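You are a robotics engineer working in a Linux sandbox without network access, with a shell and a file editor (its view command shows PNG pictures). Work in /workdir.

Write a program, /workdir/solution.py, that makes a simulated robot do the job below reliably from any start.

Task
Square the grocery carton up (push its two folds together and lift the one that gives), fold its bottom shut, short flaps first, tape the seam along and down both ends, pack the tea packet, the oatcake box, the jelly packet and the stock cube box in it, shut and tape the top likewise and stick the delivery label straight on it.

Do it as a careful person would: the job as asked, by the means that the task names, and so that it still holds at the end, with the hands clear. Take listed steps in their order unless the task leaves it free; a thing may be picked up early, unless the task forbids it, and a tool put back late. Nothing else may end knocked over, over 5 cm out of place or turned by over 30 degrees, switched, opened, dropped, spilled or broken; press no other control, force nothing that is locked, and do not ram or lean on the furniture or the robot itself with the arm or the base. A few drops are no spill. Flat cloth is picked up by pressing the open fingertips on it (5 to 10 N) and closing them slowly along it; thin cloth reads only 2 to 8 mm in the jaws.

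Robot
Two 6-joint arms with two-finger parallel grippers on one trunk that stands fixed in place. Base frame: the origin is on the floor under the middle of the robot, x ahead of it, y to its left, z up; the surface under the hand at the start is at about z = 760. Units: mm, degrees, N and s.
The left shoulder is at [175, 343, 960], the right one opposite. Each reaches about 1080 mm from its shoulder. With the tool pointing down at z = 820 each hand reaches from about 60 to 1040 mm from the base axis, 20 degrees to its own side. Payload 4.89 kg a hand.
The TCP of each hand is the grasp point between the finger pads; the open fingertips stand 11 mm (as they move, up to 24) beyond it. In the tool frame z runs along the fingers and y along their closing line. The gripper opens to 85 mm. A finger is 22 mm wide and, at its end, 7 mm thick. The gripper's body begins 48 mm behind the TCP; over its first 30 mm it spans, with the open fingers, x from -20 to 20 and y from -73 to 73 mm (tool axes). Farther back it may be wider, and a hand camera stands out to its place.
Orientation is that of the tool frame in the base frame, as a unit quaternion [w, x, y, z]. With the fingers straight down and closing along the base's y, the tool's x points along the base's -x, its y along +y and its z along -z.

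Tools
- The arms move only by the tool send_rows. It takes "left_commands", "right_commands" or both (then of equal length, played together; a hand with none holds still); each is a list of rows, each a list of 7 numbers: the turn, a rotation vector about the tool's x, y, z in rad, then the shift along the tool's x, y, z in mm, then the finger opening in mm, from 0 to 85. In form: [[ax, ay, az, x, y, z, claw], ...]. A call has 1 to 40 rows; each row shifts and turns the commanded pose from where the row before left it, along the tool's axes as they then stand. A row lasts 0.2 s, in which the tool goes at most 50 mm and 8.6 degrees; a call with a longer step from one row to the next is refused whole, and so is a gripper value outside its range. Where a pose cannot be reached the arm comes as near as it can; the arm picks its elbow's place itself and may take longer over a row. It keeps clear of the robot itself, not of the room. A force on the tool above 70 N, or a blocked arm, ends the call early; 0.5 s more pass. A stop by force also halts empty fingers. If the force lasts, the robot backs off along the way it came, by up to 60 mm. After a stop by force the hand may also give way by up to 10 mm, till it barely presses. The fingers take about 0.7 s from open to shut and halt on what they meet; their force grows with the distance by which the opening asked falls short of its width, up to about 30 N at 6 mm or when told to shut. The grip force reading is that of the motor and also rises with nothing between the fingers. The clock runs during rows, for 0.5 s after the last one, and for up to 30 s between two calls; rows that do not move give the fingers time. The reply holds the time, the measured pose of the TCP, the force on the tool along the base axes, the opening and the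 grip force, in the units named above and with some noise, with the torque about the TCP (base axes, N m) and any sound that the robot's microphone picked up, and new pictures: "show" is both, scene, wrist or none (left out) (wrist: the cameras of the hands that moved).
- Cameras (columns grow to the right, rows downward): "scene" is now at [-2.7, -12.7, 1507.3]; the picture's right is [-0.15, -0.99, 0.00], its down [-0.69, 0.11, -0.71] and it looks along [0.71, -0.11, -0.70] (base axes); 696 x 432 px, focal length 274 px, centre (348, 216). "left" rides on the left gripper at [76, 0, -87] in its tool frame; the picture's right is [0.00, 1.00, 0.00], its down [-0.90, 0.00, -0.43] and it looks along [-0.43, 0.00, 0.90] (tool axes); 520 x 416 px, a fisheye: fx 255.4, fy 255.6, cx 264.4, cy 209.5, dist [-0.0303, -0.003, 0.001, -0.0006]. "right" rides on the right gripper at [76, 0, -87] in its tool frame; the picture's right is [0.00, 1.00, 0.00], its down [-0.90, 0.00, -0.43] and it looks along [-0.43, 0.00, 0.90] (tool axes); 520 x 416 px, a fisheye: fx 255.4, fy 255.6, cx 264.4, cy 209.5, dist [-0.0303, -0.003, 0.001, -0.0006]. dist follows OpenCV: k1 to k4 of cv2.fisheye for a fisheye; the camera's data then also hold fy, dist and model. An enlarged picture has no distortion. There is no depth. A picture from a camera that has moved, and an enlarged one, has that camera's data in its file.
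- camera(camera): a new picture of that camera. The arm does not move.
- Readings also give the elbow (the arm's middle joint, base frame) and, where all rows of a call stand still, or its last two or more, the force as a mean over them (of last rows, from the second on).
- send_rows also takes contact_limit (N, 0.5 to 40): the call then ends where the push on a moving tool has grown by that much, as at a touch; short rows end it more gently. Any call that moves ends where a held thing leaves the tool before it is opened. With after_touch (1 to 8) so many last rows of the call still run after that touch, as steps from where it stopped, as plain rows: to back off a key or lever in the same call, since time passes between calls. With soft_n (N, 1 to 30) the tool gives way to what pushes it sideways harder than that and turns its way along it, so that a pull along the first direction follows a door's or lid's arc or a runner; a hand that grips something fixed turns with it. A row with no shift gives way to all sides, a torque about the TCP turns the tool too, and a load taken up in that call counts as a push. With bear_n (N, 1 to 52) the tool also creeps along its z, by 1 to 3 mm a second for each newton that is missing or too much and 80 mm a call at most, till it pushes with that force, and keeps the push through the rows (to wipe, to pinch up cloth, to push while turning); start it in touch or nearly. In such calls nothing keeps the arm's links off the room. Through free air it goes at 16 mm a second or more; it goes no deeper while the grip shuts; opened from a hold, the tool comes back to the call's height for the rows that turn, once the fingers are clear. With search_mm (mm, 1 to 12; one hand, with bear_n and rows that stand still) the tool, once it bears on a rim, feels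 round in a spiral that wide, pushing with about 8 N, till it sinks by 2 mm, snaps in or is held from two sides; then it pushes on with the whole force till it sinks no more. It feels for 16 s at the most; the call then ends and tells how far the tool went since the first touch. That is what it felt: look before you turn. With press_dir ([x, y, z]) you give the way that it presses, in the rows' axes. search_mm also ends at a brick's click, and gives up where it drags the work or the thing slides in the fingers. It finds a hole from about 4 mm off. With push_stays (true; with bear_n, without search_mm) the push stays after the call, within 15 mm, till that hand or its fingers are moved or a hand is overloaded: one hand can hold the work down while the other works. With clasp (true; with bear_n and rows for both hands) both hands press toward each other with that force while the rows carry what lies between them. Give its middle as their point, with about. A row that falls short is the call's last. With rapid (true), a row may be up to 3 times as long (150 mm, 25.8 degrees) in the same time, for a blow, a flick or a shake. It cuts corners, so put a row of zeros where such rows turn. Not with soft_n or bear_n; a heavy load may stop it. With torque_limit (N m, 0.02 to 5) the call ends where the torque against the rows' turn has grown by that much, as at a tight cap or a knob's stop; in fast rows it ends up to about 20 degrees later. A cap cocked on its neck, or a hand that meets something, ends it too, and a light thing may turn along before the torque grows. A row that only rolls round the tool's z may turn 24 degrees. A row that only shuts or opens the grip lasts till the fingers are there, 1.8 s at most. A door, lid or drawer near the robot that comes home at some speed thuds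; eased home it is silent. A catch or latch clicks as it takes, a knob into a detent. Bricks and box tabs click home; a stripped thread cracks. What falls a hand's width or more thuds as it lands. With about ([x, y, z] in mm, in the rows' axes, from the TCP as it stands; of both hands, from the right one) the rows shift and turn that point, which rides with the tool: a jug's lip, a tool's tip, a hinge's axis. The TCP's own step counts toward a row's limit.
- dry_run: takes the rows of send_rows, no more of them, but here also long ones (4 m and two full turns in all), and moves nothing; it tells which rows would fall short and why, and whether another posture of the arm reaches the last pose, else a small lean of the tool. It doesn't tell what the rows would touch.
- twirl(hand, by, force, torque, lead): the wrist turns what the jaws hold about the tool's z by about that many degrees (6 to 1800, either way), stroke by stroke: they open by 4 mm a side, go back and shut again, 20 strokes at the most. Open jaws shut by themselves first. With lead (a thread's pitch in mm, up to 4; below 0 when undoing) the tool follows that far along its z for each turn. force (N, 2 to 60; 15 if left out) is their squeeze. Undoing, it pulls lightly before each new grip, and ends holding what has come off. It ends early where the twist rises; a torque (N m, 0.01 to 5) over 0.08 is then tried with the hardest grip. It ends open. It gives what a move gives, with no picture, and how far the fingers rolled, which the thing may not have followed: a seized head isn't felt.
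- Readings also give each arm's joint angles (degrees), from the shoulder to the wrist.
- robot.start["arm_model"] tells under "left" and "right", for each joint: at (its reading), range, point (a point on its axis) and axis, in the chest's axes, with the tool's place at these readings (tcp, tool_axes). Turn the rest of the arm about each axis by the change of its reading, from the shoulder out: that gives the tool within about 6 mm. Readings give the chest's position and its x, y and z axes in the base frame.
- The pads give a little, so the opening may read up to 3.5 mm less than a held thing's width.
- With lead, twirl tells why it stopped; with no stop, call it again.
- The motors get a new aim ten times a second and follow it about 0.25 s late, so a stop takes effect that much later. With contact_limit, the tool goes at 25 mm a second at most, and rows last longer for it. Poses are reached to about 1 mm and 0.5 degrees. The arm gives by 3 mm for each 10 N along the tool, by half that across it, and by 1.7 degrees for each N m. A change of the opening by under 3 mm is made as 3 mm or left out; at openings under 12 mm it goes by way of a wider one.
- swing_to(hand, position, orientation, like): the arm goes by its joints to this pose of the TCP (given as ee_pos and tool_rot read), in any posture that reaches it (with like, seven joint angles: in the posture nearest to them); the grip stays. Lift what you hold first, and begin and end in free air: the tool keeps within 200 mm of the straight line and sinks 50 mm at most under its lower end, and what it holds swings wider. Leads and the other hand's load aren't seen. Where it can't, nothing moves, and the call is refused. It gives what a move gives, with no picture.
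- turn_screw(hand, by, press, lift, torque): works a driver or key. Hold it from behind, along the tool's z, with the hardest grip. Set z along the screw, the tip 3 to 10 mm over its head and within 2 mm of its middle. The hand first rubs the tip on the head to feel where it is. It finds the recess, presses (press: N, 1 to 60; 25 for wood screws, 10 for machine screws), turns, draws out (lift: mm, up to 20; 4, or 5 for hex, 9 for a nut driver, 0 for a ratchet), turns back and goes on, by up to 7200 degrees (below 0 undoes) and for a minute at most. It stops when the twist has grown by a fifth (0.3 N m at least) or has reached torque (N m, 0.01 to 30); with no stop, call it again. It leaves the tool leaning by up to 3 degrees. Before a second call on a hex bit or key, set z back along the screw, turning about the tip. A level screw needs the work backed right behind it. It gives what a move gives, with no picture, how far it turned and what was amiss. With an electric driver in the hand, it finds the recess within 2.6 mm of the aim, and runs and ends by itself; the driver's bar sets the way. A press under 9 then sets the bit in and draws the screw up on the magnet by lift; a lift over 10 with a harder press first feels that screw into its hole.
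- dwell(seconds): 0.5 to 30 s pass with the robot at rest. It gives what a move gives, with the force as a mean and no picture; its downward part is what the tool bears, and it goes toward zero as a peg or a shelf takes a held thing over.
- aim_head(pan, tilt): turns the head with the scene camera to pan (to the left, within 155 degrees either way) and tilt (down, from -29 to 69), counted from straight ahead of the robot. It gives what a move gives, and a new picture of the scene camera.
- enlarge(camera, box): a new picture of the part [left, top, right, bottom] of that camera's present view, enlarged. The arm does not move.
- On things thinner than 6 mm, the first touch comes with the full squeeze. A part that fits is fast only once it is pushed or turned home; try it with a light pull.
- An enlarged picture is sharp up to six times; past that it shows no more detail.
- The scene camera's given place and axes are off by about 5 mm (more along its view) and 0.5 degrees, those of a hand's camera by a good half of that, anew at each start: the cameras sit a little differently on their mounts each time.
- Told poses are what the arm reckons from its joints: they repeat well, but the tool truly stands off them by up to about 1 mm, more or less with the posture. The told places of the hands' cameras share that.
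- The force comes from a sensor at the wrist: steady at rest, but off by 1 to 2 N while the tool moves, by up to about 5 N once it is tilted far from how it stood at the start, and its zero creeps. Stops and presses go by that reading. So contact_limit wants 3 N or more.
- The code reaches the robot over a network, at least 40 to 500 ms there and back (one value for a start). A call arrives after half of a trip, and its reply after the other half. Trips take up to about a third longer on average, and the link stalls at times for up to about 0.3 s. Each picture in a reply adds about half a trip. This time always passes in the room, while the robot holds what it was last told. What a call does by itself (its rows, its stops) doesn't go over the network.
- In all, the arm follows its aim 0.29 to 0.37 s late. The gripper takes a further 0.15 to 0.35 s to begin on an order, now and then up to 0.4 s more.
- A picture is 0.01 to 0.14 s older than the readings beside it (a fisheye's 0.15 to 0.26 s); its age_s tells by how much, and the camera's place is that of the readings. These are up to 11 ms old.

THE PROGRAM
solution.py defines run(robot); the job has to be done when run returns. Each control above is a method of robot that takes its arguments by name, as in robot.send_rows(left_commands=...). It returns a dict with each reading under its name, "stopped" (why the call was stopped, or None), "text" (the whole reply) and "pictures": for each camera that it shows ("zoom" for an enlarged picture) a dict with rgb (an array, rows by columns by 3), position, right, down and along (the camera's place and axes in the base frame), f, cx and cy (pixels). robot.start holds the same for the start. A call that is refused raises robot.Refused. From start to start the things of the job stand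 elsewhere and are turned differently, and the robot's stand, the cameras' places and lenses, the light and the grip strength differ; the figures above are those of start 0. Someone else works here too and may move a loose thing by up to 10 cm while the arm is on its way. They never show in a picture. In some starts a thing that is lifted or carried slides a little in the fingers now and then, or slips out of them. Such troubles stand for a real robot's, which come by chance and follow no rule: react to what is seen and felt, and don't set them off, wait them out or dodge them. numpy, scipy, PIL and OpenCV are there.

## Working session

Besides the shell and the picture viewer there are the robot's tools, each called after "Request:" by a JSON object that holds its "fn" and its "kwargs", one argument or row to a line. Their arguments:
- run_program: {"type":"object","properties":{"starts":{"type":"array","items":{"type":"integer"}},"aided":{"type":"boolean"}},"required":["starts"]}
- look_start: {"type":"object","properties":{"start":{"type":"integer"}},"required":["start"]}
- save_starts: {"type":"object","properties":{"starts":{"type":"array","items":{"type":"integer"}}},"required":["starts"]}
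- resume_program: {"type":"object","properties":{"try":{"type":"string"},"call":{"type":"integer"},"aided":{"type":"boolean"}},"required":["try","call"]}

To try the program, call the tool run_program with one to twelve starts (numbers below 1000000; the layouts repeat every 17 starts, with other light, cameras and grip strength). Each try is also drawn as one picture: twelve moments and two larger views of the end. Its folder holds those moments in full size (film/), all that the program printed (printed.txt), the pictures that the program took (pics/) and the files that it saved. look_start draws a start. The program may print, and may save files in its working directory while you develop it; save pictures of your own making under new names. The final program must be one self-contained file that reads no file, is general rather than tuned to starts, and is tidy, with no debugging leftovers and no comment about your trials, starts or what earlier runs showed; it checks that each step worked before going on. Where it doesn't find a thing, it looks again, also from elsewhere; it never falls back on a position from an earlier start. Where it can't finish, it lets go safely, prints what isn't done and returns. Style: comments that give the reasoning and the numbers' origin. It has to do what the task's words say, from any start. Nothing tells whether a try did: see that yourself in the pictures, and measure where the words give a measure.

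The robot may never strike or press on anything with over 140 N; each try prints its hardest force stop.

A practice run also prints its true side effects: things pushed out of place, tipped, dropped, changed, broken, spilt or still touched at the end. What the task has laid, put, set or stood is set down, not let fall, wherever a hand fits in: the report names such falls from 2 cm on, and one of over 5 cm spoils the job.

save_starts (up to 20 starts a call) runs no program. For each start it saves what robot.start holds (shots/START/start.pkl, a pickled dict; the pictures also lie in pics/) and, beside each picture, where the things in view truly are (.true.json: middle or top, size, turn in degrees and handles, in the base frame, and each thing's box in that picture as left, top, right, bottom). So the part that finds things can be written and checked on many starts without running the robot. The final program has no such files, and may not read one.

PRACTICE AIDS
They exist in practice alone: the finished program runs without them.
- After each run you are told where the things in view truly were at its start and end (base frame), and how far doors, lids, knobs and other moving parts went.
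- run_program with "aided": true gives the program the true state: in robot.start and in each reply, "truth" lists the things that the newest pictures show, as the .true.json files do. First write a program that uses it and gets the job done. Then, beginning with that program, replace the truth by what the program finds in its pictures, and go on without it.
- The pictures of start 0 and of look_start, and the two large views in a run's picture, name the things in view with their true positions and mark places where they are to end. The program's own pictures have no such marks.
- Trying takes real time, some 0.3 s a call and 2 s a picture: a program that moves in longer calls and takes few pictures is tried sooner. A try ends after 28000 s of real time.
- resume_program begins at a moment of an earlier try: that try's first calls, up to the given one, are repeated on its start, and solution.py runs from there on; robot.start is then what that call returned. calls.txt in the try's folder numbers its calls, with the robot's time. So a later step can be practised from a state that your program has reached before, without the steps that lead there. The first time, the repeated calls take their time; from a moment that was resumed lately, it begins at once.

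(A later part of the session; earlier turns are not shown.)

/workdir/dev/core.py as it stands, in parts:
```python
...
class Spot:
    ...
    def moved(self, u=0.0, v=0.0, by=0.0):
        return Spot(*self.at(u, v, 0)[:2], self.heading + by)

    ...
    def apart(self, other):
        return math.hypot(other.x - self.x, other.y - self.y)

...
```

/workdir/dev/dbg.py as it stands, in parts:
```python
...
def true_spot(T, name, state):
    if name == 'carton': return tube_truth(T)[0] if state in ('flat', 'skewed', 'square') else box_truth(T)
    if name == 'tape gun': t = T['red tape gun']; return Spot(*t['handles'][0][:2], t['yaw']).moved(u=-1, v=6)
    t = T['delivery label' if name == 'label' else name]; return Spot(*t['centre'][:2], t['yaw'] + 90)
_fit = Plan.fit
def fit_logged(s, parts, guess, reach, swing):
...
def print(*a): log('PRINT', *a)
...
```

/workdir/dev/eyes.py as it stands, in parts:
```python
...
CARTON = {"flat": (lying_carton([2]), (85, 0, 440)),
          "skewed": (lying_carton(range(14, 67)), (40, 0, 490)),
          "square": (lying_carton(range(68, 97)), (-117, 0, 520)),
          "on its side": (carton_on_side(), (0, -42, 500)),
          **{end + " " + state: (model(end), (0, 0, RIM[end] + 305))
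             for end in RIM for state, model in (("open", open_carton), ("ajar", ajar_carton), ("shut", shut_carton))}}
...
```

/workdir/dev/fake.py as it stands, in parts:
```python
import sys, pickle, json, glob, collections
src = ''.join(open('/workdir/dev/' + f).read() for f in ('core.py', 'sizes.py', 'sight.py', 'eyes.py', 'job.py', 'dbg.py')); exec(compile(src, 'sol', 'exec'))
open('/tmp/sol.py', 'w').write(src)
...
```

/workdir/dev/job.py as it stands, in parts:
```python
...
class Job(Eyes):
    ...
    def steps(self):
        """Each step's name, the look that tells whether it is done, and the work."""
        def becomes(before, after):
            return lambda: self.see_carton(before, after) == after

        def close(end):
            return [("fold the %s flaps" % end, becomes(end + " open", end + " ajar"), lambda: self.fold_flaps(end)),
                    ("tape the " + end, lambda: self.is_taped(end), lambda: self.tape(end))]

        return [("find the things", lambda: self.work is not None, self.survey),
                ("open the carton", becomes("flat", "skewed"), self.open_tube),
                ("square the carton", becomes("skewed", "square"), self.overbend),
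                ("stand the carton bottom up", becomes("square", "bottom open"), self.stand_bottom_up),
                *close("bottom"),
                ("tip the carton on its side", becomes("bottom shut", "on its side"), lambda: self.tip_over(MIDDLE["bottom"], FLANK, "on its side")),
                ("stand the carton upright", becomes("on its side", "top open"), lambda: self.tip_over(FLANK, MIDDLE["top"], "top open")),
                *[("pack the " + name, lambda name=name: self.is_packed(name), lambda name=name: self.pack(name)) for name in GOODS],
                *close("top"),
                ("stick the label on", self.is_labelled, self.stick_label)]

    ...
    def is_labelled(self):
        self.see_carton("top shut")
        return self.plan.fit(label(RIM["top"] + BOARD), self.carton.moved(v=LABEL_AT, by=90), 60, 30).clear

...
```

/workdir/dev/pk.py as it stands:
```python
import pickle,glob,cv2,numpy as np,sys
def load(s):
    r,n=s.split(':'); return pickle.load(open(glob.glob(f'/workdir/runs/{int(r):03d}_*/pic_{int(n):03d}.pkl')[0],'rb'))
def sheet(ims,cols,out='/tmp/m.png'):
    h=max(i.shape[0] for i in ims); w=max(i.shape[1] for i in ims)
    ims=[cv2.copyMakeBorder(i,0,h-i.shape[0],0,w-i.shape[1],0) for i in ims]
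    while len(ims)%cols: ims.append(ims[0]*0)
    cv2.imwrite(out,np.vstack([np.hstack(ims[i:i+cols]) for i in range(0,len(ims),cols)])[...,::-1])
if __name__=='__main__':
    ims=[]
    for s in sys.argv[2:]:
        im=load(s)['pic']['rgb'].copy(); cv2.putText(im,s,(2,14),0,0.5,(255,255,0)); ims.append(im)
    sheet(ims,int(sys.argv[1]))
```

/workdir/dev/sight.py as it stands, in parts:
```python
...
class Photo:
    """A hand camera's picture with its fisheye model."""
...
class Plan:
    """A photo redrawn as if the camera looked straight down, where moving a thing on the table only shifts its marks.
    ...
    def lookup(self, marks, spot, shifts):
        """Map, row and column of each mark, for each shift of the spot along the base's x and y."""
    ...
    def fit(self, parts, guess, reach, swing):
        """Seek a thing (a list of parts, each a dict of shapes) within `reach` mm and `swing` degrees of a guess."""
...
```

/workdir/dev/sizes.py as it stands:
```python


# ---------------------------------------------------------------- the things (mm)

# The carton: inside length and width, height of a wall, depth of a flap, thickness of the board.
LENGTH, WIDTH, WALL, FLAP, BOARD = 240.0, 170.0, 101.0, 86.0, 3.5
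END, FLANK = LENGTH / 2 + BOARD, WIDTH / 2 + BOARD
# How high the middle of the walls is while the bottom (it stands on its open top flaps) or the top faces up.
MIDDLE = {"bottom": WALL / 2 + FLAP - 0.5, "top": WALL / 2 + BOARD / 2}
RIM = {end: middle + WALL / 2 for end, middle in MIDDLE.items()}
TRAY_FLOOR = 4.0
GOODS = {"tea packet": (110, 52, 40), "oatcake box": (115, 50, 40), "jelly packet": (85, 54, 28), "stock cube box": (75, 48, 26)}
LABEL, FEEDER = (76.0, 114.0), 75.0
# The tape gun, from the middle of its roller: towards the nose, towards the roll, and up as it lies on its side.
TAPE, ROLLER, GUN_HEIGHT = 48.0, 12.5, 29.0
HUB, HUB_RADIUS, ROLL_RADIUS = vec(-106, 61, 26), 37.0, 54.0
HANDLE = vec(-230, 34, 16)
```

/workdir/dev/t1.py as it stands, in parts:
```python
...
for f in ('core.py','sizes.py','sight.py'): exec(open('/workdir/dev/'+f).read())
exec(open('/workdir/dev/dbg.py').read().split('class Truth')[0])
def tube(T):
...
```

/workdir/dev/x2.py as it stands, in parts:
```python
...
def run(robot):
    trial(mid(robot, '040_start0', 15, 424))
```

Request:
{"fn": "run_program", "kwargs": {
  "starts": [1,4,7],
  "aided": true
}}

```text
start 1: the program ran to its end; ended at 380 s after 113 calls; force stops 0; side effects: none; picture: runs/045_start1/film.png
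truly, at the start (base frame, mm): grocery carton middle [742.0, 72.0, 762.0], turned -91.0 degrees; tea packet middle [644.0, 321.0, 784.0], turned -89.0 degrees; grocery carton inside top [698.0, 72.0, 848.0], turned -91.0 degrees; oatcake box middle [723.0, 319.0, 784.0], turned -93.0 degrees; jelly packet middle [802.0, 317.0, 778.0], turned -90.0 degrees; stock cube box middle [881.0, 315.0, 777.0], turned -94.0 degrees; delivery label middle [796.0, -515.0, 835.0], turned -86.0 degrees; grocery tray middle [762.0, 318.0, 766.0], turned -91.0 degrees; grocery carton back bottom flap middle [646.0, -97.0, 772.0], turned to 0.0 degrees (shut 90.0, open 0.0); grocery carton left bottom flap middle [653.0, 108.0, 769.0], turned to 0.0 degrees (shut 90.0, open 0.0); grocery carton left wall middle [743.0, 107.0, 769.0], turned to 2.0 degrees (shut 90.0, open 0.0); grocery carton back wall middle [740.0, -98.0, 772.0], turned to 178.0 degrees (shut 90.0, open 0.0); grocery carton left top flap middle [833.0, 106.0, 769.0], turned to 0.0 degrees (shut 90.0, open 0.0); grocery carton front bottom flap middle [648.0, 73.0, 762.0], turned to 0.0 degrees (shut 90.0, open 0.0); grocery carton front top flap middle [836.0, 71.0, 762.0], turned to 0.0 degrees (shut 90.0, open 0.0); grocery carton back top flap middle [834.0, -99.0, 772.0], turned to 0.0 degrees (shut 90.0, open 0.0)
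truly, at the end (base frame, mm): grocery carton middle [621.0, -50.0, 896.0], turned -61.0 degrees; tea packet middle [644.0, 321.0, 784.0], turned -89.0 degrees; grocery carton inside top [697.0, -8.0, 941.0], turned -61.0 degrees; oatcake box middle [723.0, 319.0, 784.0], turned -93.0 degrees; jelly packet middle [802.0, 317.0, 778.0], turned -90.0 degrees; stock cube box middle [881.0, 315.0, 777.0], turned -94.0 degrees; delivery label middle [796.0, -515.0, 835.0], turned -86.0 degrees; grocery carton front bottom flap middle [651.0, -33.0, 973.0], turned to 52.4 degrees (shut 90.0, open 0.0); grocery carton back bottom flap middle [748.0, 16.0, 977.0], turned to 45.5 degrees (shut 90.0, open 0.0); grocery carton left bottom flap middle [659.0, 59.0, 944.0], turned to 88.5 degrees (shut 90.0, open 0.0); grocery carton right bottom flap middle [737.0, -78.0, 945.0], turned to 88.3 degrees (shut 90.0, open 0.0); grocery carton left wall middle [638.0, 97.0, 896.0], turned to 88.5 degrees (shut 90.0, open 0.0); grocery carton right wall middle [757.0, -116.0, 896.0], turned to 88.5 degrees (shut 90.0, open 0.0); grocery carton back wall middle [774.0, 31.0, 896.0], turned to 91.5 degrees (shut 90.0, open 0.0); grocery carton front top flap middle [621.0, -49.0, 803.0], turned to 1.1 degrees (shut 90.0, open 0.0); grocery carton left top flap middle [638.0, 97.0, 807.0], turned to 0.0 degrees (shut 90.0, open 0.0)
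truly, parts that move: grocery carton back bottom flap turns from 90 (shut) to 0 (open) degrees: 0 at the start, -0.7 to 90.3 on the way, 45.5 at the end; grocery carton left bottom flap turns from 90 (shut) to 0 (open) degrees: 0 at the start, -0.3 to 96 on the way, 88.5 at the end; grocery carton left wall turns from 90 (shut) to 0 (open) degrees: 2 at the start, 2 to 135 on the way, 88.5 at the end; grocery carton back wall turns from 90 (shut) to 0 (open) degrees: 178 at the start, 45 to 178 on the way, 91.5 at the end; grocery carton left top flap turns from 90 (shut) to 0 (open) degrees: 0 at the start, 0 to 0 on the way, 0 at the end; grocery carton front bottom flap turns from 90 (shut) to 0 (open) degrees: 0 at the start, 0 to 90.3 on the way, 52.4 at the end; grocery carton front top flap turns from 90 (shut) to 0 (open) degrees: 0 at the start, -0.2 to 1.1 on the way, 1.1 at the end; grocery carton back top flap turns from 90 (shut) to 0 (open) degrees: 0 at the start, 0 to 1.2 on the way, 0.6 at the end

start 4: the program ran to its end; ended at 434 s after 139 calls; force stops 0; side effects: none; picture: runs/045_start4/film.png
truly, at the start (base frame, mm): grocery carton middle [749.0, -9.0, 762.0], turned -93.0 degrees; tea packet middle [648.0, 244.0, 784.0], turned -89.0 degrees; grocery carton inside top [704.0, -6.0, 848.0], turned -93.0 degrees; oatcake box middle [727.0, 242.0, 784.0], turned -93.0 degrees; jelly packet middle [806.0, 241.0, 778.0], turned -90.0 degrees; stock cube box middle [885.0, 239.0, 777.0], turned -94.0 degrees; delivery label middle [712.0, -591.0, 835.0], turned -92.0 degrees; grocery tray middle [766.0, 242.0, 766.0], turned -91.0 degrees; grocery carton back bottom flap middle [647.0, -174.0, 772.0], turned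 to 0.0 degrees (shut 90.0, open 0.0); grocery carton back wall middle [741.0, -178.0, 772.0], turned to 178.0 degrees (shut 90.0, open 0.0); grocery carton front bottom flap middle [655.0, -4.0, 762.0], turned to 0.0 degrees (shut 90.0, open 0.0); grocery carton left bottom flap middle [661.0, 31.0, 769.0], turned to 0.0 degrees (shut 90.0, open 0.0); grocery carton back top flap middle [834.0, -183.0, 772.0], turned to 0.0 degrees (shut 90.0, open 0.0); grocery carton left wall middle [751.0, 26.0, 769.0], turned to 2.0 degrees (shut 90.0, open 0.0); grocery carton left top flap middle [840.0, 22.0, 769.0], turned to 0.0 degrees (shut 90.0, open 0.0); red tape gun middle [766.0, -443.0, 789.0], turned -7.0 degrees
truly, at the end (base frame, mm): grocery carton middle [631.0, -85.0, 896.0], turned -61.0 degrees; tea packet middle [648.0, 244.0, 784.0], turned -89.0 degrees; grocery carton inside top [707.0, -44.0, 941.0], turned -61.0 degrees; oatcake box middle [727.0, 242.0, 784.0], turned -93.0 degrees; jelly packet middle [806.0, 241.0, 778.0], turned -90.0 degrees; stock cube box middle [885.0, 239.0, 777.0], turned -94.0 degrees; delivery label middle [712.0, -591.0, 835.0], turned -92.0 degrees; grocery carton front bottom flap middle [661.0, -69.0, 974.0], turned to 52.4 degrees (shut 90.0, open 0.0); grocery carton back bottom flap middle [758.0, -20.0, 978.0], turned to 44.9 degrees (shut 90.0, open 0.0); grocery carton left bottom flap middle [670.0, 23.0, 944.0], turned to 88.4 degrees (shut 90.0, open 0.0); grocery carton right bottom flap middle [747.0, -114.0, 945.0], turned to 88.1 degrees (shut 90.0, open 0.0); grocery carton left wall middle [650.0, 62.0, 896.0], turned to 88.7 degrees (shut 90.0, open 0.0); grocery carton right wall middle [767.0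, -152.0, 896.0], turned to 88.7 degrees (shut 90.0, open 0.0); grocery carton back wall middle [785.0, -5.0, 896.0], turned to 91.3 degrees (shut 90.0, open 0.0); grocery carton front top flap middle [632.0, -85.0, 803.0], turned to 1.5 degrees (shut 90.0, open 0.0); grocery carton left top flap middle [650.0, 62.0, 807.0], turned to 0.0 degrees (shut 90.0, open 0.0)
truly, parts that move: grocery carton back bottom flap turns from 90 (shut) to 0 (open) degrees: 0 at the start, -0.2 to 90.2 on the way, 44.9 at the end; grocery carton back wall turns from 90 (shut) to 0 (open) degrees: 178 at the start, 45 to 178 on the way, 91.3 at the end; grocery carton front bottom flap turns from 90 (shut) to 0 (open) degrees: 0 at the start, 0 to 90.2 on the way, 52.4 at the end; grocery carton left bottom flap turns from 90 (shut) to 0 (open) degrees: 0 at the start, -0.5 to 97.2 on the way, 88.4 at the end; grocery carton back top flap turns from 90 (shut) to 0 (open) degrees: 0 at the start, 0 to 1.3 on the way, 0.3 at the end; grocery carton left wall turns from 90 (shut) to 0 (open) degrees: 2 at the start, 2 to 135 on the way, 88.7 at the end; grocery carton left top flap turns from 90 (shut) to 0 (open) degrees: 0 at the start, 0 to 0 on the way, 0 at the end; grocery carton front top flap turns from 90 (shut) to 0 (open) degrees: 0 at the start, -0.4 to 1.5 on the way, 1.5 at the end

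start 7: the program ran to its end; ended at 628 s after 270 calls; force stops 0; side effects: gb tray was pushed out of place; picture: runs/045_start7/film.png
truly, at the start (base frame, mm): tea packet middle [707.0, 249.0, 784.0], turned -89.0 degrees; grocery carton inside top [760.0, -19.0, 848.0], turned -100.0 degrees; oatcake box middle [786.0, 248.0, 784.0], turned -93.0 degrees; jelly packet middle [865.0, 247.0, 778.0], turned -90.0 degrees; stock cube box middle [944.0, 246.0, 777.0], turned -94.0 degrees; delivery label middle [846.0, -570.0, 835.0], turned -90.0 degrees; grocery carton back bottom flap middle [683.0, -178.0, 772.0], turned to 0.0 degrees (shut 90.0, open 0.0); grocery carton back wall middle [776.0, -194.0, 772.0], turned to 178.0 degrees (shut 90.0, open 0.0); grocery carton front bottom flap middle [712.0, -11.0, 762.0], turned to 0.0 degrees (shut 90.0, open 0.0); grocery carton left bottom flap middle [722.0, 23.0, 769.0], turned to 0.0 degrees (shut 90.0, open 0.0); grocery carton left wall middle [810.0, 8.0, 769.0], turned to 2.0 degrees (shut 90.0, open 0.0); grocery carton back top flap middle [868.0, -210.0, 772.0], turned to 0.0 degrees (shut 90.0, open 0.0); grocery carton front top flap middle [897.0, -42.0, 762.0], turned to 0.0 degrees (shut 90.0, open 0.0); red tape gun middle [828.0, -397.0, 789.0], turned -1.0 degrees; grocery carton left top flap middle [899.0, -7.0, 769.0], turned to 0.0 degrees (shut 90.0, open 0.0); grocery tray middle [826.0, 247.0, 766.0], turned -91.0 degrees
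truly, at the end (base frame, mm): grocery carton middle [804.0, -27.0, 762.0], turned -100.0 degrees; tea packet middle [773.0, 250.0, 784.0], turned -75.0 degrees; grocery carton inside top [760.0, -19.0, 848.0], turned -100.0 degrees; oatcake box middle [836.0, 252.0, 784.0], turned -88.0 degrees; jelly packet middle [914.0, 257.0, 778.0], turned -85.0 degrees; stock cube box middle [993.0, 262.0, 777.0], turned -89.0 degrees; delivery label middle [846.0, -570.0, 835.0], turned -90.0 degrees; grocery carton back bottom flap middle [683.0, -178.0, 772.0], turned to 0.0 degrees (shut 90.0, open 0.0); red tape gun middle [828.0, -397.0, 789.0], turned -1.0 degrees; grocery carton back wall middle [776.0, -194.0, 772.0], turned to 178.0 degrees (shut 90.0, open 0.0)
truly, parts that move: grocery carton back bottom flap turns from 90 (shut) to 0 (open) degrees: 0 at the start, 0 to 0 on the way, 0 at the end; grocery carton back wall turns from 90 (shut) to 0 (open) degrees: 178 at the start, 178 to 178 on the way, 178 at the end; grocery carton front bottom flap turns from 90 (shut) to 0 (open) degrees: 0 at the start, 0 to 0 on the way, 0 at the end; grocery carton left bottom flap turns from 90 (shut) to 0 (open) degrees: 0 at the start, 0 to 0 on the way, 0 at the end; grocery carton left wall turns from 90 (shut) to 0 (open) degrees: 2 at the start, 2 to 2 on the way, 2 at the end; grocery carton back top flap turns from 90 (shut) to 0 (open) degrees: 0 at the start, 0 to 0 on the way, 0 at the end; grocery carton front top flap turns from 90 (shut) to 0 (open) degrees: 0 at the start, 0 to 0 on the way, 0 at the end; grocery carton left top flap turns from 90 (shut) to 0 (open) degrees: 0 at the start, 0 to 0 on the way, 0 at the end
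```

```bash
cd /workdir; grep -h "STEP" runs/045_*/log.txt; cut -c1-200 runs/045_start7/log.txt | head -110
```

```text
==== STEP 0 find the things from call 0 real 44474
==== STEP 1 open the carton from call 20 real 44534
==== STEP 2 square the carton from call 40 real 44626
==== STEP 3 stand the carton bottom up from call 57 real 44695
==== STEP 4 fold the bottom flaps from call 74 real 44757
==== STEP 5 tape the bottom from call 113 real 44946
==== STEP 0 find the things from call 0 real 44474
==== STEP 1 open the carton from call 23 real 44537
==== STEP 2 square the carton from call 66 real 44700
==== STEP 3 stand the carton bottom up from call 83 real 44769
==== STEP 4 fold the bottom flaps from call 100 real 44832
==== STEP 5 tape the bottom from call 139 real 45027
==== STEP 0 find the things from call 0 real 44475
==== STEP 1 open the carton from call 20 real 44533
==== STEP 2 square the carton from call 37 real 44585
==== STEP 3 stand the carton bottom up from call 120 real 44851
==== STEP 0 find the things from call 0 real 44475
1 t3 rest:658<survey:828 |l 560,400,1101 F-0.1,-0.7,-0.3 w85 |r 560,-400,1100 F-0.3,-0.3,0.1 w85
2 t8 scan:716<survey:829 |l 720,272,1185 F-0.1,0.0,-0.6 w85
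3 t9 scan:716<survey:829 |l 720,272,1185 F-0.2,-0.2,-0.6 w85
4 t0 scan:716<survey:829 camera bbf=0 bw=178 in [760.0, -19.0, 848.0] y-100.0
    fit tea packet (708.6, 248.4, 0.9 deg) [0.0] q 0.88 1.00 0.0s
    fit stock cube box (945.0, 242.5, -2.8 deg) [0.0] q 0.86 1.00 0.0s
    fit jelly packet (866.2, 245.8, -1.2 deg) [0.0] q 0.91 1.00 0.0s
    fit flat (852.9, 211.1, -1.7 deg) [2.0] q 0.57 0.78 0.1s
    fit oatcake box (787.2, 247.8, -3.6 deg) [0.0] q 0.90 1.00 0.0s
5 t15 see:702<calibrate:729 |l 709,183,995 F-0.6,-0.3,0.7 w85
6 t16 see:702<calibrate:729 |l 709,183,995 F-0.4,-0.1,0.5 w85
7 t0 see:702<calibrate:729 camera bbf=0 bw=178 fbf=0 ftf=0 in [760.0, -19.0, 848.0] y-100.0 lbf=0 ltf=0 lw=2
    fit tea packet (707.1, 248.0, 1.5 deg) [0.0] q 0.90 1.00 0.0s
   SEEN tea packet tea packet err 1.0,0.1 0.5
8 t25 see:702<calibrate:730 |l 707,315,995 F0.2,0.1,-0.3 w85
9 t26 see:702<calibrate:730 |l 707,315,995 F0.3,0.0,-0.2 w85
10 t0 see:702<calibrate:730 camera bbf=0 bw=178 fbf=0 in [760.0, -19.0, 848.0] y-100.0 lbf=0 ltf=0 lw=2
    fit tea packet (707.1, 248.7, 0.9 deg) [0.0] q 0.91 1.00 0.0s
   SEEN tea packet tea packet err 0.3,0.1 -0.1
   OFFSET {'left': array([ 0.4, -0. ,  0. ]), 'right': array([0., 0., 0.])}
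11 t31 rest:658<scan:716 |l 559,399,1100 F0.0,-0.2,-0.1 w85
12 t36 scan:716<survey:831 |r 720,-273,1185 F-0.5,0.3,0.2 w85
13 t37 scan:716<survey:831 |r 720,-273,1185 F-0.6,0.4,0.2 w85
14 t0 scan:716<survey:831 camera bbf=0 btf=0 bw=178 in [760.0, -19.0, 848.0] y-100.0
    fit tape gun (742.5, -417.3, -0.8 deg) [0.0] q 0.86 0.84 0.1s
    fit label (848.5, -575.5, 0.0 deg) [(0, 0)] q 0.79 1.00 0.0s
15 t46 see:702<calibrate:729 |r 742,-484,997 F-0.1,0.0,0.1 w85
16 t48 see:702<calibrate:729 |r 742,-484,997 e-0.3,-0.2,1.7 F-0.1,-0.1,0.2 w85
17 t0 see:702<calibrate:729 camera bbf=0 btf=0 bw=178 in [760.0, -19.0, 848.0] y-100.0 rbf=-0 rtf=-0 rw=2
    fit tape gun (744.9, -411.7, -0.2 deg) [0.0] q 0.85 0.90 0.1s
   SEEN tape gun tape gun err -1.5,3.9 0.8
18 t56 see:702<calibrate:730 |r 746,-346,996 F-0.9,-0.5,0.2 w85
19 t57 see:702<calibrate:730 |r 745,-346,996 F-0.4,-0.3,0.7 w85
20 t0 see:702<calibrate:730 camera bbf=0 btf=0 bw=178 fbf=0 ftf=0 in [760.0, -19.0, 848.0] y-100.0 rbf=-0 rw=2
    fit tape gun (738.3, -416.6, -0.3 deg) [0.0] q 0.87 0.91 0.0s
   SEEN tape gun tape gun err 3.5,-2.6 0.7
   OFFSET {'left': array([ 0.4, -0. ,  0. ]), 'right': array([-2.4, -3.3,  0. ])}
==== STEP 1 open the carton from call 20 real 44533
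21 t62 rest:658<see_carton:708 |r 560,-399,1100 F-0.2,0.1,-0.2 w85
22 t68 see_carton:708 |l 783,128,1105 F0.0,0.3,-0.1 w85
23 t69 see_carton:708 |l 783,128,1105 F-0.1,0.2,-0.4 w85
24 t0 see_carton:708 camera bbf=0 fbf=0 ftf=0 in [760.0, -19.0, 848.0] y-100.0 lbf=0 ltf=0 lw=2 rbf=-0 rw=2
    fit flat (835.1, 137.3, -10.2 deg) [2.0] q 0.50 1.00 0.0s
    fit skewed (847.5, 133.5, -9.5 deg) [15.0] q 0.49 0.96 0.8s
25 t73 see_carton:708 |l 664,132,1106 F0.2,-0.1,-0.9 w85
26 t74 see_carton:708 |l 664,132,1106 F0.2,-0.1,-1.0 w85
27 t0 see_carton:708 camera bbf=0 bw=178 fbf=0 in [760.0, -19.0, 848.0] y-100.0 lbf=0 ltf=0 lw=2 rbf=-0 rw=2
    fit flat (829.5, 136.0, -8.9 deg) [2.0] q 0.49 0.95 0.1s
    fit skewed (810.1, 315.6, -89.6 deg) [50.0] q 0.50 0.84 2.3s
28 t80 see_carton:708 |l 847,134,1091 F-0.2,-0.2,-0.9 w85
29 t81 see_carton:708 |l 847,134,1091 F-0.3,0.0,-0.7 w85
30 t0 see_carton:708 camera bbf=0 fbf=0 ftf=0 in [760.0, -19.0, 848.0] y-100.0 lbf=0 ltf=0 lw=2 rbf=-0
    fit flat (852.4, 213.8, -1.6 deg) [2.0] q 0.58 0.62 0.1s
    fit skewed (848.8, 212.8, -1.7 deg) [14.0] q 0.61 0.56 2.4s
31 t86 see_carton:708 |l 784,131,1106 F0.3,-0.3,-0.8 w85
32 t87 see_carton:708 |l 783,131,1106 F0.1,-0.6,-0.6 w85
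33 t0 see_carton:708 camera bbf=0 fbf=0 ftf=0 in [760.0, -19.0, 848.0] y-100.0 lbf=0 ltf=0 lw=2 rbf=-0 rw=2
    fit flat (834.6, 136.6, -9.9 deg) [2.0] q 0.51 1.00 0.1s
    fit skewed (844.9, 212.3, -2.8 deg) [14.0] q 0.56 0.69 2.2s
34 t100 see_carton:708 |l 780,185,1152 F0.2,-0.3,-0.6 w85
35 t101 see_carton:708 |l 780,191,1157 F-0.2,-0.3,-0.9 w85
36 t102 see_carton:708 |l 780,191,1156 F-0.1,-0.2,-0.8 w85
37 t0 see_carton:708 camera bbf=0 bw=178 fbf=0 in [760.0, -19.0, 848.0] y-100.0 lbf=0 lw=2 rbf=-0 rw=2
    fit flat (834.7, 138.1, -10.3 deg) [2.0] q 0.51 1.00 0.1s
    fit skewed (838.8, 211.7, -1.1 deg) [15.0] q 0.58 0.72 1.8s
   SEEN carton skewed err -240.9,-6.8 8.9
==== STEP 2 square the carton from call 37 real 44585
38 t114 see_carton:708 |l 774,159,1156 F-0.3,-0.5,-0.5 w85
39 t116 see_carton:708 |l 773,156,1156 F-0.2,0.2,-0.6 w85
40 t117 see_carton:708 |l 773,156,1156 F-0.2,-0.1,-0.6 w85
41 t0 see_carton:708 camera bbf=0 bw=178 fbf=0 in [760.0, -19.0, 848.0] y-100.0 lbf=0 ltf=0 lw=2 rbf=-0 rw=2
    fit skewed (838.2, 212.3, -1.1 deg) [16.0] q 0.59 0.72 0.6s
    fit square (810.0, 178.8, -7.6 deg) [71.0] q 0.53 0.73 0.4s
   SEEN carton skewed err -241.4,-7.4 8.9
42 t126 rest:658<overbend:899 |l 561,400,1100 F-0.2,-0.7,-0.1 w85
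43 t130 overbend:912 |l 661,195,793 F-1.8,0.8,-0.1 w50 |r 832,-108,810 F-0.4,-0.2,0.1 w50
44 t131 overbend:913 |l 700,195,793 F-3.2,-0.7,0.6 w50
45 t132 touch:274<overbend:914 |l 701,195,793 e-1.0,0.6,14.0 F-1.7,0.5,0.2 w50 stopped in row 4 (left hand): TOUCH
46 t133 overbend:916 |l 701,195,791 e0.3,-0.6,3.6 F-2.4,0.0,5.9 w51
47 t138 overbend:917 |r 834,40,930 e-3.8,-126.4,22.4 F-0.2,-0.2,0.3 w50 right hand out of reach, approached as far as the arm can: row 23 (row 23: joint 3 at its end (1 is at the shoulder); short by 1
PRINT Trouble: an arm could not reach where it had to go
48 t142 grip:269<withdraw:798 |l 701,196,793 e-0.1,1.1,1.7 F-1.5,-0.1,-2.8 w61 |r 834,40,930 F0.1,-0.4,0.5 w60
49 t143 withdraw:802 |l 686,195,799 e27.6,-0.6,-27.5 F-0.7,0.0,-2.6 w61 |r 832,40,939 e-1.0,-0.6,-46.1 F-0.8,-0.1,-0.1 w60 right hand out of reach, approached as far as the arm can: row 2 (row 2: join
PRINT Trouble: an arm could not reach where it had to go
50 t145 grip:269<withdraw:798 |l 686,195,799 F-0.7,-0.2,-2.7 w71 |r 832,40,939 F-0.6,-0.1,0.3 w71
51 t146 withdraw:802 |l 672,196,812 e27.9,-0.1,-23.2 F-0.6,-0.6,-3.2 w71 |r 832,38,948 e-0.6,-0.8,-46.4 F-0.2,-0.3,0.0 w71 right hand out of reach, approached as far as the arm can: row 2 (row 2: join
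PRINT Trouble: an arm could not reach where it had to go
52 t148 grip:269<withdraw:798 |l 673,196,812 F-0.8,-0.6,-3.3 w81 |r 832,38,948 F-0.6,0.0,0.0 w81
53 t149 withdraw:802 |l 659,195,823 e27.9,-1.3,-24.2 F-0.4,0.1,-3.0 w81 |r 830,38,956 e-1.0,0.2,-46.1 F-0.4,0.6,0.0 w81 right hand out of reach, approached as far as the arm can: row 2 (row 2: joint 3
PRINT Trouble: an arm could not reach where it had to go
54 t153 rest:658<see_carton:708 |r 560,-400,1100 F0.0,0.3,0.2 w85
55 t161 see_carton:708 |l 772,156,1156 F-0.6,-0.2,-0.5 w85
56 t162 see_carton:708 |l 771,156,1156 e-1.7,-0.5,0.8 F-0.7,-0.2,-0.5 w85
57 t0 see_carton:708 camera bbf=0 bw=178 fbf=0 in [760.0, -19.0, 848.0] y-100.0 lbf=0 ltf=0 lw=2 rbf=-0 rw=2
    MOVED tea packet 707.0,249.0,784.0,-89.0,0.0 -> 745.0,252.0,784.0,-77.0,0.0
    MOVED oatcake box 786.0,248.0,784.0,-93.0,0.0 -> 809.0,251.0,784.0,-91.0,0.0
    MOVED jelly packet 865.0,247.0,778.0,-90.0,0.0 -> 888.0,253.0,778.0,-88.0,0.0
    MOVED stock cube box 944.0,246.0,777.0,-94.0,0.0 -> 967.0,255.0,777.0,-91.0,0.0
    MOVED grocery tray 826.0,247.0,766.0,-91.0,0.0 -> 850.0,252.0,766.0,-88.0,0.0
    fit skewed (855.6, 224.0, -7.3 deg) [18.0] q 0.56 0.68 0.6s
    fit square (835.4, 215.2, 1.1 deg) [72.0] q 0.54 0.52 0.5s
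   SEEN carton skewed err -255.9,7.6 2.7
58 t170 rest:658<overbend:899 |l 560,400,1101 F0.1,-0.2,0.0 w85
59 t175 overbend:912 |l 678,227,794 F-1.5,-0.4,-0.7 w50 |r 814,-93,815 e-0.6,-0.8,-1.9 F-0.4,-0.1,0.3 w50
60 t176 overbend:913 |l 716,222,793 e-1.6,0.6,-0.4 F-3.2,0.9,-1.9 w50
61 t178 touch:274<overbend:914 |l 716,222,793 e-1.5,0.7,14.4 F-1.8,0.0,-2.9 w50 stopped in row 3 (left hand): TOUCH
62 t179 overbend:916 |l 716,222,791 e-0.4,-0.5,3.3 F-4.1,-0.4,4.3 w51
63 t184 overbend:917 |r 830,47,928 e-19.2,-132.1,20.1 F-0.4,-0.4,0.0 w50 right hand out of reach, approached as far as the arm can: row 22 (row 22: joint 3 at its end (1 is at the shoulder); short by 
PRINT Trouble: an arm could not reach where it had to go
```

```bash
cd /workdir; for s in 1 4; do echo == $s; grep -v "^[0-9]* t[0-9]* " runs/045_start$s/log.txt | cut -c1-200; done
```

```text
== 1
==== STEP 0 find the things from call 0 real 44474
    fit tea packet (644.2, 319.8, 0.0 deg) [0.0] q 0.87 1.00 0.1s
    fit jelly packet (800.9, 316.6, -1.2 deg) [0.0] q 0.88 1.00 0.1s
    fit stock cube box (878.9, 313.6, -4.3 deg) [0.0] q 0.86 1.00 0.0s
    fit flat (741.0, 72.2, -0.6 deg) [2.0] q 0.74 1.00 0.1s
    fit oatcake box (722.3, 320.4, -3.6 deg) [0.0] q 0.88 1.00 0.0s
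    fit tea packet (643.5, 319.5, 0.6 deg) [0.0] q 0.89 1.00 0.0s
   SEEN tea packet tea packet err 1.5,-0.5 -0.4
    fit tea packet (645.7, 322.0, 0.0 deg) [0.0] q 0.89 1.00 0.0s
   SEEN tea packet tea packet err -1.0,1.7 -1.0
   OFFSET {'left': array([1.3, 1.1, 0. ]), 'right': array([0., 0., 0.])}
    fit tape gun (673.3, -342.8, -0.8 deg) [0.0] q 0.84 0.67 0.1s
    fit label (799.1, -515.4, 3.4 deg) [(0, 0)] q 0.66 1.00 0.0s
    fit tape gun (668.1, -342.1, -1.0 deg) [0.0] q 0.84 0.89 0.1s
   SEEN tape gun tape gun err 0.0,-1.9 -0.0
    fit tape gun (668.8, -344.9, -1.2 deg) [0.0] q 0.85 0.88 0.1s
   SEEN tape gun tape gun err 2.8,-1.1 -0.2
   OFFSET {'left': array([1.3, 1.1, 0. ]), 'right': array([-1.4,  0.3,  0. ])}
==== STEP 1 open the carton from call 20 real 44534
    fit flat (743.1, 73.2, -0.7 deg) [2.0] q 0.72 0.97 0.0s
    fit skewed (758.3, 111.2, -0.6 deg) [17.0] q 0.53 1.00 0.8s
   SEEN carton flat err -2.0,0.8 0.3
    fit flat (773.4, -28.2, -1.3 deg) [2.0] q 0.42 1.00 0.0s
    fit skewed (742.0, -9.6, -1.2 deg) [34.0] q 0.76 0.98 0.6s
   SEEN carton skewed err -1.2,1.7 -0.2
==== STEP 2 square the carton from call 40 real 44626
    fit skewed (742.0, -10.2, -1.1 deg) [34.0] q 0.75 0.97 0.6s
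    fit square (767.1, -14.1, -0.9 deg) [72.0] q 0.45 0.83 0.4s
   SEEN carton skewed err -0.6,1.7 -0.1
    fit skewed (744.4, 36.9, 0.0 deg) [66.0] q 0.44 0.98 0.6s
    fit square (742.5, -6.6, -0.2 deg) [84.0] q 0.72 0.98 0.4s
   SEEN carton square err 0.6,1.2 -0.2
==== STEP 3 stand the carton bottom up from call 57 real 44695
    fit square (741.6, -6.1, -0.0 deg) [84.0] q 0.71 0.98 0.4s
    fit bottom open (754.4, -8.8, -0.0 deg) [0.0] q 0.45 0.84 0.0s
   SEEN carton square err 0.1,0.3 -0.0
    MOVED grocery carton 742.0,72.0,762.0,-91.0,0.0 -> 585.0,-4.0,896.0,-90.0,90.0
    fit square (690.6, 65.8, -0.8 deg) [84.0] q 0.50 0.92 0.5s
    fit bottom open (672.5, -3.3, -0.4 deg) [0.0] q 0.69 1.00 0.1s
   SEEN carton bottom open err -0.7,1.0 0.3
==== STEP 4 fold the bottom flaps from call 74 real 44757
    fit bottom open (672.5, -3.0, -0.6 deg) [0.0] q 0.70 1.00 0.1s
    fit bottom ajar (736.9, 41.8, -1.0 deg) [75.0, 28.5] q 0.58 0.88 1.3s
   SEEN carton bottom open err -1.0,1.0 0.1
    MOVED grocery carton 585.0,-4.0,896.0,-90.0,90.0 -> 619.0,-50.0,896.0,-61.0,90.0
    fit bottom open (696.9, -8.0, 28.4 deg) [0.0] q 0.67 1.00 0.1s
   SEEN carton bottom open err -0.4,1.3 -0.1
    fit bottom open (704.4, -27.7, 5.3 deg) [0.0] q 0.46 0.74 0.1s
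    fit bottom ajar (697.2, -7.2, 29.0 deg) [52.5, 45.0] q 0.67 1.00 1.4s
   SEEN carton bottom ajar err -2.2,0.9 -0.2
==== STEP 5 tape the bottom from call 113 real 44946
== 4
==== STEP 0 find the things from call 0 real 44474
    fit flat (789.6, 160.0, -3.4 deg) [2.0] q 0.52 1.00 0.1s
    fit jelly packet (808.3, 239.1, 0.0 deg) [0.0] q 0.88 1.00 0.0s
    fit stock cube box (887.5, 234.5, -5.7 deg) [0.0] q 0.84 1.00 0.0s
    fit oatcake box (729.0, 240.6, -3.6 deg) [0.0] q 0.87 1.00 0.0s
    fit tea packet (649.8, 242.4, 0.0 deg) [0.0] q 0.85 1.00 0.0s
    fit tea packet (650.5, 244.9, 0.0 deg) [0.0] q 0.91 1.00 0.0s
   SEEN tea packet tea packet err -0.9,2.5 -1.0
    fit tea packet (646.6, 242.8, 0.0 deg) [0.0] q 0.90 1.00 0.0s
   SEEN tea packet tea packet err 1.2,-1.5 -1.0
   OFFSET {'left': array([-1.1, -2. ,  0. ]), 'right': array([0., 0., 0.])}
    fit label (713.8, -595.1, -1.7 deg) [(0, 0)] q 0.69 1.00 0.1s
    fit tape gun (678.0, -451.2, -6.8 deg) [0.0] q 0.81 0.51 0.3s
    fit tape gun (676.3, -454.5, -6.5 deg) [0.0] q 0.87 1.00 0.1s
    fit tape gun (678.7, -450.3, -6.8 deg) [0.0] q 0.84 0.86 0.1s
   SEEN tape gun tape gun err 1.4,1.8 0.2
    fit tape gun (674.6, -451.0, -6.8 deg) [0.0] q 0.85 0.86 0.1s
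   SEEN tape gun tape gun err 2.6,-2.2 0.2
   OFFSET {'left': array([-1.1, -2. ,  0. ]), 'right': array([-0.4, -2.1,  0. ])}
==== STEP 1 open the carton from call 23 real 44537
    fit flat (754.2, 83.3, -2.6 deg) [2.0] q 0.50 1.00 0.0s
    fit skewed (769.4, 82.3, -2.2 deg) [17.0] q 0.51 1.00 0.8s
    fit flat (751.8, 80.9, -2.3 deg) [2.0] q 0.49 1.00 0.1s
    fit skewed (755.9, 80.0, -2.1 deg) [17.0] q 0.48 0.91 2.3s
    fit flat (861.9, 266.0, 87.4 deg) [2.0] q 0.43 0.61 0.1s
    fit skewed (959.3, 264.0, -91.3 deg) [49.0] q 0.50 0.72 2.1s
    fit flat (757.7, 207.7, -2.1 deg) [2.0] q 0.51 0.71 0.1s
    fit skewed (772.5, 207.6, -1.6 deg) [14.0] q 0.59 0.75 2.6s
    fit flat (759.8, 159.4, -3.4 deg) [2.0] q 0.49 1.00 0.1s
    fit skewed (770.8, 159.6, -2.3 deg) [16.0] q 0.53 1.00 1.9s
    fit flat (759.3, 156.6, -3.4 deg) [2.0] q 0.49 1.00 0.1s
    fit skewed (770.8, 150.1, -2.6 deg) [17.0] q 0.52 1.00 1.7s
    fit flat (750.0, -11.1, -3.1 deg) [2.0] q 0.76 0.92 0.1s
    fit skewed (765.5, 35.4, -1.6 deg) [19.0] q 0.56 1.00 1.8s
    fit flat (750.5, -7.9, -3.1 deg) [2.0] q 0.76 0.95 0.1s
    fit skewed (763.3, 37.3, -1.9 deg) [17.0] q 0.54 1.00 2.2s
   SEEN carton flat err -0.5,2.2 -0.1
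    fit flat (718.6, -90.0, -4.7 deg) [2.0] q 0.39 1.00 0.0s
    fit skewed (747.6, -94.0, -3.6 deg) [36.0] q 0.75 0.96 0.6s
   SEEN carton skewed err 2.6,1.5 -0.6
==== STEP 2 square the carton from call 66 real 44700
    fit skewed (747.6, -94.0, -3.6 deg) [36.0] q 0.75 0.96 0.6s
    fit square (770.3, -98.0, -4.5 deg) [73.0] q 0.45 0.91 0.5s
   SEEN carton skewed err 2.6,1.5 -0.6
    fit skewed (807.2, -112.4, -5.2 deg) [14.0] q 0.47 0.80 0.7s
    fit square (747.6, -89.1, -2.7 deg) [84.0] q 0.73 0.97 0.4s
   SEEN carton square err 1.5,0.4 -0.7
==== STEP 3 stand the carton bottom up from call 83 real 44769
    fit square (747.6, -89.5, -2.5 deg) [84.0] q 0.73 0.96 0.5s
    fit bottom open (760.2, -91.2, -2.1 deg) [0.0] q 0.44 0.79 0.1s
   SEEN carton square err 1.9,0.4 -0.5
    MOVED grocery carton 749.0,-9.0,762.0,-93.0,0.0 -> 592.0,-35.0,896.0,-90.0,90.0
    fit square (693.5, 35.8, -1.4 deg) [83.0] q 0.51 0.91 0.5s
    fit bottom open (679.5, -35.6, -0.8 deg) [0.0] q 0.66 1.00 0.1s
   SEEN carton bottom open err 0.6,1.0 -1.0
==== STEP 4 fold the bottom flaps from call 100 real 44832
    fit bottom open (679.8, -35.3, -0.6 deg) [0.0] q 0.66 1.00 0.1s
    fit bottom ajar (740.0, 10.0, -0.6 deg) [75.0, 27.0] q 0.56 0.72 1.4s
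   SEEN carton bottom open err 0.3,1.3 -0.8
    MOVED grocery carton 592.0,-35.0,896.0,-90.0,90.0 -> 627.0,-81.0,896.0,-61.0,90.0
    fit bottom open (705.0, -40.3, 28.0 deg) [0.0] q 0.63 1.00 0.1s
   SEEN carton bottom open err 1.3,1.6 -0.9
    fit bottom open (716.6, -14.7, 29.2 deg) [0.0] q 0.42 0.71 0.1s
    fit bottom ajar (708.2, -44.9, 28.6 deg) [51.0, 43.5] q 0.71 1.00 1.2s
   SEEN carton bottom ajar err -0.0,0.2 0.2
==== STEP 5 tape the bottom from call 139 real 45027
```

```bash
cd /workdir/dev; cat > t3.py <<'E'
import sys,time; sys.path.insert(0,'/workdir/dev')
from pk import *
exec(''.join(open('/workdir/dev/'+f).read() for f in ('core.py','sizes.py','sight.py','eyes.py')))
d=open('/workdir/dev/dbg.py').read(); exec(d[:d.index('_fit = Plan.fit')])
def stats(P,parts,r):
    m=np.vstack([p[s] for p,s in zip(parts,r.shapes)]); i=P.lookup(m,r.spot,np.zeros(1)); v,seen,e=P.sharp[i].ravel(),P.seen[i[1:]].ravel(),m[:,6]<0
    if r.edges==0: return np.zeros(6)
    x=np.sort(v[e&seen]); return np.array([x.mean(),x[:len(x)//2].mean(),x[:len(x)//3].mean(),x[:len(x)//5].mean(),r.colours,seen[e].mean()])
PAIR={'flat':['skewed'],'skewed':['flat','square'],'square':['skewed','bottom open'],'bottom open':['square','bottom ajar'],'bottom ajar':['bottom open','bottom shut'],'bottom shut':['bottom ajar','on its side'],'on its side':['bottom shut','top open'],'top open':['on its side','top ajar'],'top ajar':['top open','top shut'],'top shut':['top ajar']}
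def show(x): return ' '.join('%.2f'%a for a in x)
if __name__=='__main__':
  L=[('45_start1',n,s) for n,s in ((24,'flat'),(40,'skewed'),(57,'square'),(74,'bottom open'),(113,'bottom ajar'))]+[('45_start4',n,s) for n,s in ((4,'flat'),(66,'skewed'),(83,'square'),(100,'bottom open'),(139,'bottom ajar'))]+[('45_start7',n,'flat') for n in (4,24,30,37)]
  L+=[('38_start0',159,'bottom shut'),('38_start0',187,'top open'),('39_start0',261,'top open'),('40_start0',286,'top ajar'),('44_start0',447,'top shut')]
  for run,n,state in L:
    d=pickle.load(open(f'/workdir/runs/0{run}/pic_{n:03d}.pkl','rb')); P=Plan(Photo(d['pic'],0)); t=true_spot(d['truth'],'carton',state); parts=CARTON[state][0]
    r=P.fit(parts,t,20,6); line='%s %3d %-12s right %s'%(run,n,state,show(stats(P,parts,r)))
    w=[]
    for u,v in ((-140,0),(140,0),(0,140),(0,-140),(-250,0)):
        r=P.fit(parts,t.moved(u,v),100,24); w.append(stats(P,parts,r)*(r.spot.apart(t)>15))
    line+=' | displaced '+show(max(w,key=lambda x:x[2]))
    w=[stats(P,CARTON[o][0],P.fit(CARTON[o][0],t,110,24)) for o in PAIR[state]]
    print(line,'| other',show(max(w,key=lambda x:x[2])))
E
time python3 t3.py
```

```text
45_start1  24 flat         right 0.72 0.65 0.61 0.56 0.98 1.00 | displaced 0.53 0.30 0.17 0.10 0.66 1.00 | other 0.53 0.26 0.12 0.09 1.00 1.00
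45_start1  40 skewed       right 0.76 0.69 0.66 0.61 0.97 1.00 | displaced 0.56 0.31 0.20 0.12 0.91 1.00 | other 0.45 0.16 0.10 0.08 0.83 1.00
45_start1  57 square       right 0.72 0.63 0.59 0.55 0.99 1.00 | displaced 0.67 0.59 0.55 0.50 1.00 1.00 | other 0.46 0.20 0.11 0.07 0.84 1.00
45_start1  74 bottom open  right 0.68 0.60 0.56 0.50 1.00 1.00 | displaced 0.52 0.32 0.23 0.15 0.80 0.75 | other 0.59 0.40 0.31 0.20 0.84 1.00
45_start1 113 bottom ajar  right 0.67 0.57 0.52 0.46 1.00 1.00 | displaced 0.56 0.35 0.24 0.15 0.97 1.00 | other 0.53 0.31 0.18 0.10 1.00 1.00
45_start4   4 flat         right 0.70 0.62 0.59 0.55 1.00 0.63 | displaced 0.61 0.42 0.31 0.19 0.73 0.68 | other 0.54 0.37 0.28 0.16 1.00 0.61
45_start4  66 skewed       right 0.75 0.70 0.68 0.65 0.96 1.00 | displaced 0.53 0.29 0.19 0.13 0.90 1.00 | other 0.45 0.18 0.11 0.08 0.90 0.88
45_start4  83 square       right 0.73 0.66 0.63 0.61 0.97 1.00 | displaced 0.69 0.61 0.57 0.53 0.96 1.00 | other 0.46 0.24 0.14 0.08 0.73 1.00
45_start4 100 bottom open  right 0.65 0.53 0.47 0.40 1.00 1.00 | displaced 0.49 0.31 0.23 0.15 0.83 0.77 | other 0.56 0.39 0.30 0.23 0.75 1.00
45_start4 139 bottom ajar  right 0.71 0.63 0.59 0.56 1.00 1.00 | displaced 0.57 0.38 0.28 0.18 0.79 1.00 | other 0.58 0.35 0.19 0.12 1.00 1.00
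45_start7   4 flat         right 0.74 0.68 0.66 0.65 1.00 0.61 | displaced 0.57 0.33 0.24 0.18 0.78 1.00 | other 0.47 0.22 0.15 0.10 0.94 0.84
45_start7  24 flat         right 0.78 0.73 0.72 0.70 1.00 1.00 | displaced 0.49 0.23 0.19 0.16 0.84 1.00 | other 0.52 0.21 0.15 0.12 0.92 1.00
45_start7  30 flat         right 0.77 0.73 0.72 0.71 1.00 0.66 | displaced 0.58 0.33 0.20 0.13 0.62 0.91 | other 0.43 0.18 0.13 0.11 0.79 0.94
45_start7  37 flat         right 0.78 0.73 0.71 0.69 0.99 1.00 | displaced 0.46 0.25 0.20 0.16 0.85 1.00 | other 0.52 0.26 0.18 0.13 0.86 1.00
38_start0 159 bottom shut  right 0.70 0.60 0.52 0.43 1.00 1.00 | displaced 0.57 0.33 0.19 0.13 0.87 1.00 | other 0.54 0.37 0.28 0.20 1.00 1.00
38_start0 187 top open     right 0.68 0.57 0.51 0.44 1.00 1.00 | displaced 0.54 0.37 0.29 0.21 1.00 0.61 | other 0.65 0.47 0.34 0.19 1.00 1.00
39_start0 261 top open     right 0.63 0.50 0.42 0.33 1.00 0.91 | displaced 0.51 0.31 0.24 0.18 0.80 0.90 | other 0.59 0.38 0.24 0.16 1.00 0.81
40_start0 286 top ajar     right 0.69 0.60 0.56 0.52 1.00 1.00 | displaced 0.55 0.32 0.21 0.15 1.00 1.00 | other 0.54 0.33 0.20 0.12 1.00 1.00
44_start0 447 top shut     right 0.63 0.47 0.36 0.22 0.83 0.93 | displaced 0.58 0.42 0.32 0.24 0.94 0.73 | other 0.57 0.33 0.21 0.14 0.72 0.86
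real	2m20.872s
user	2m4.524s
sys	0m3.083s
```

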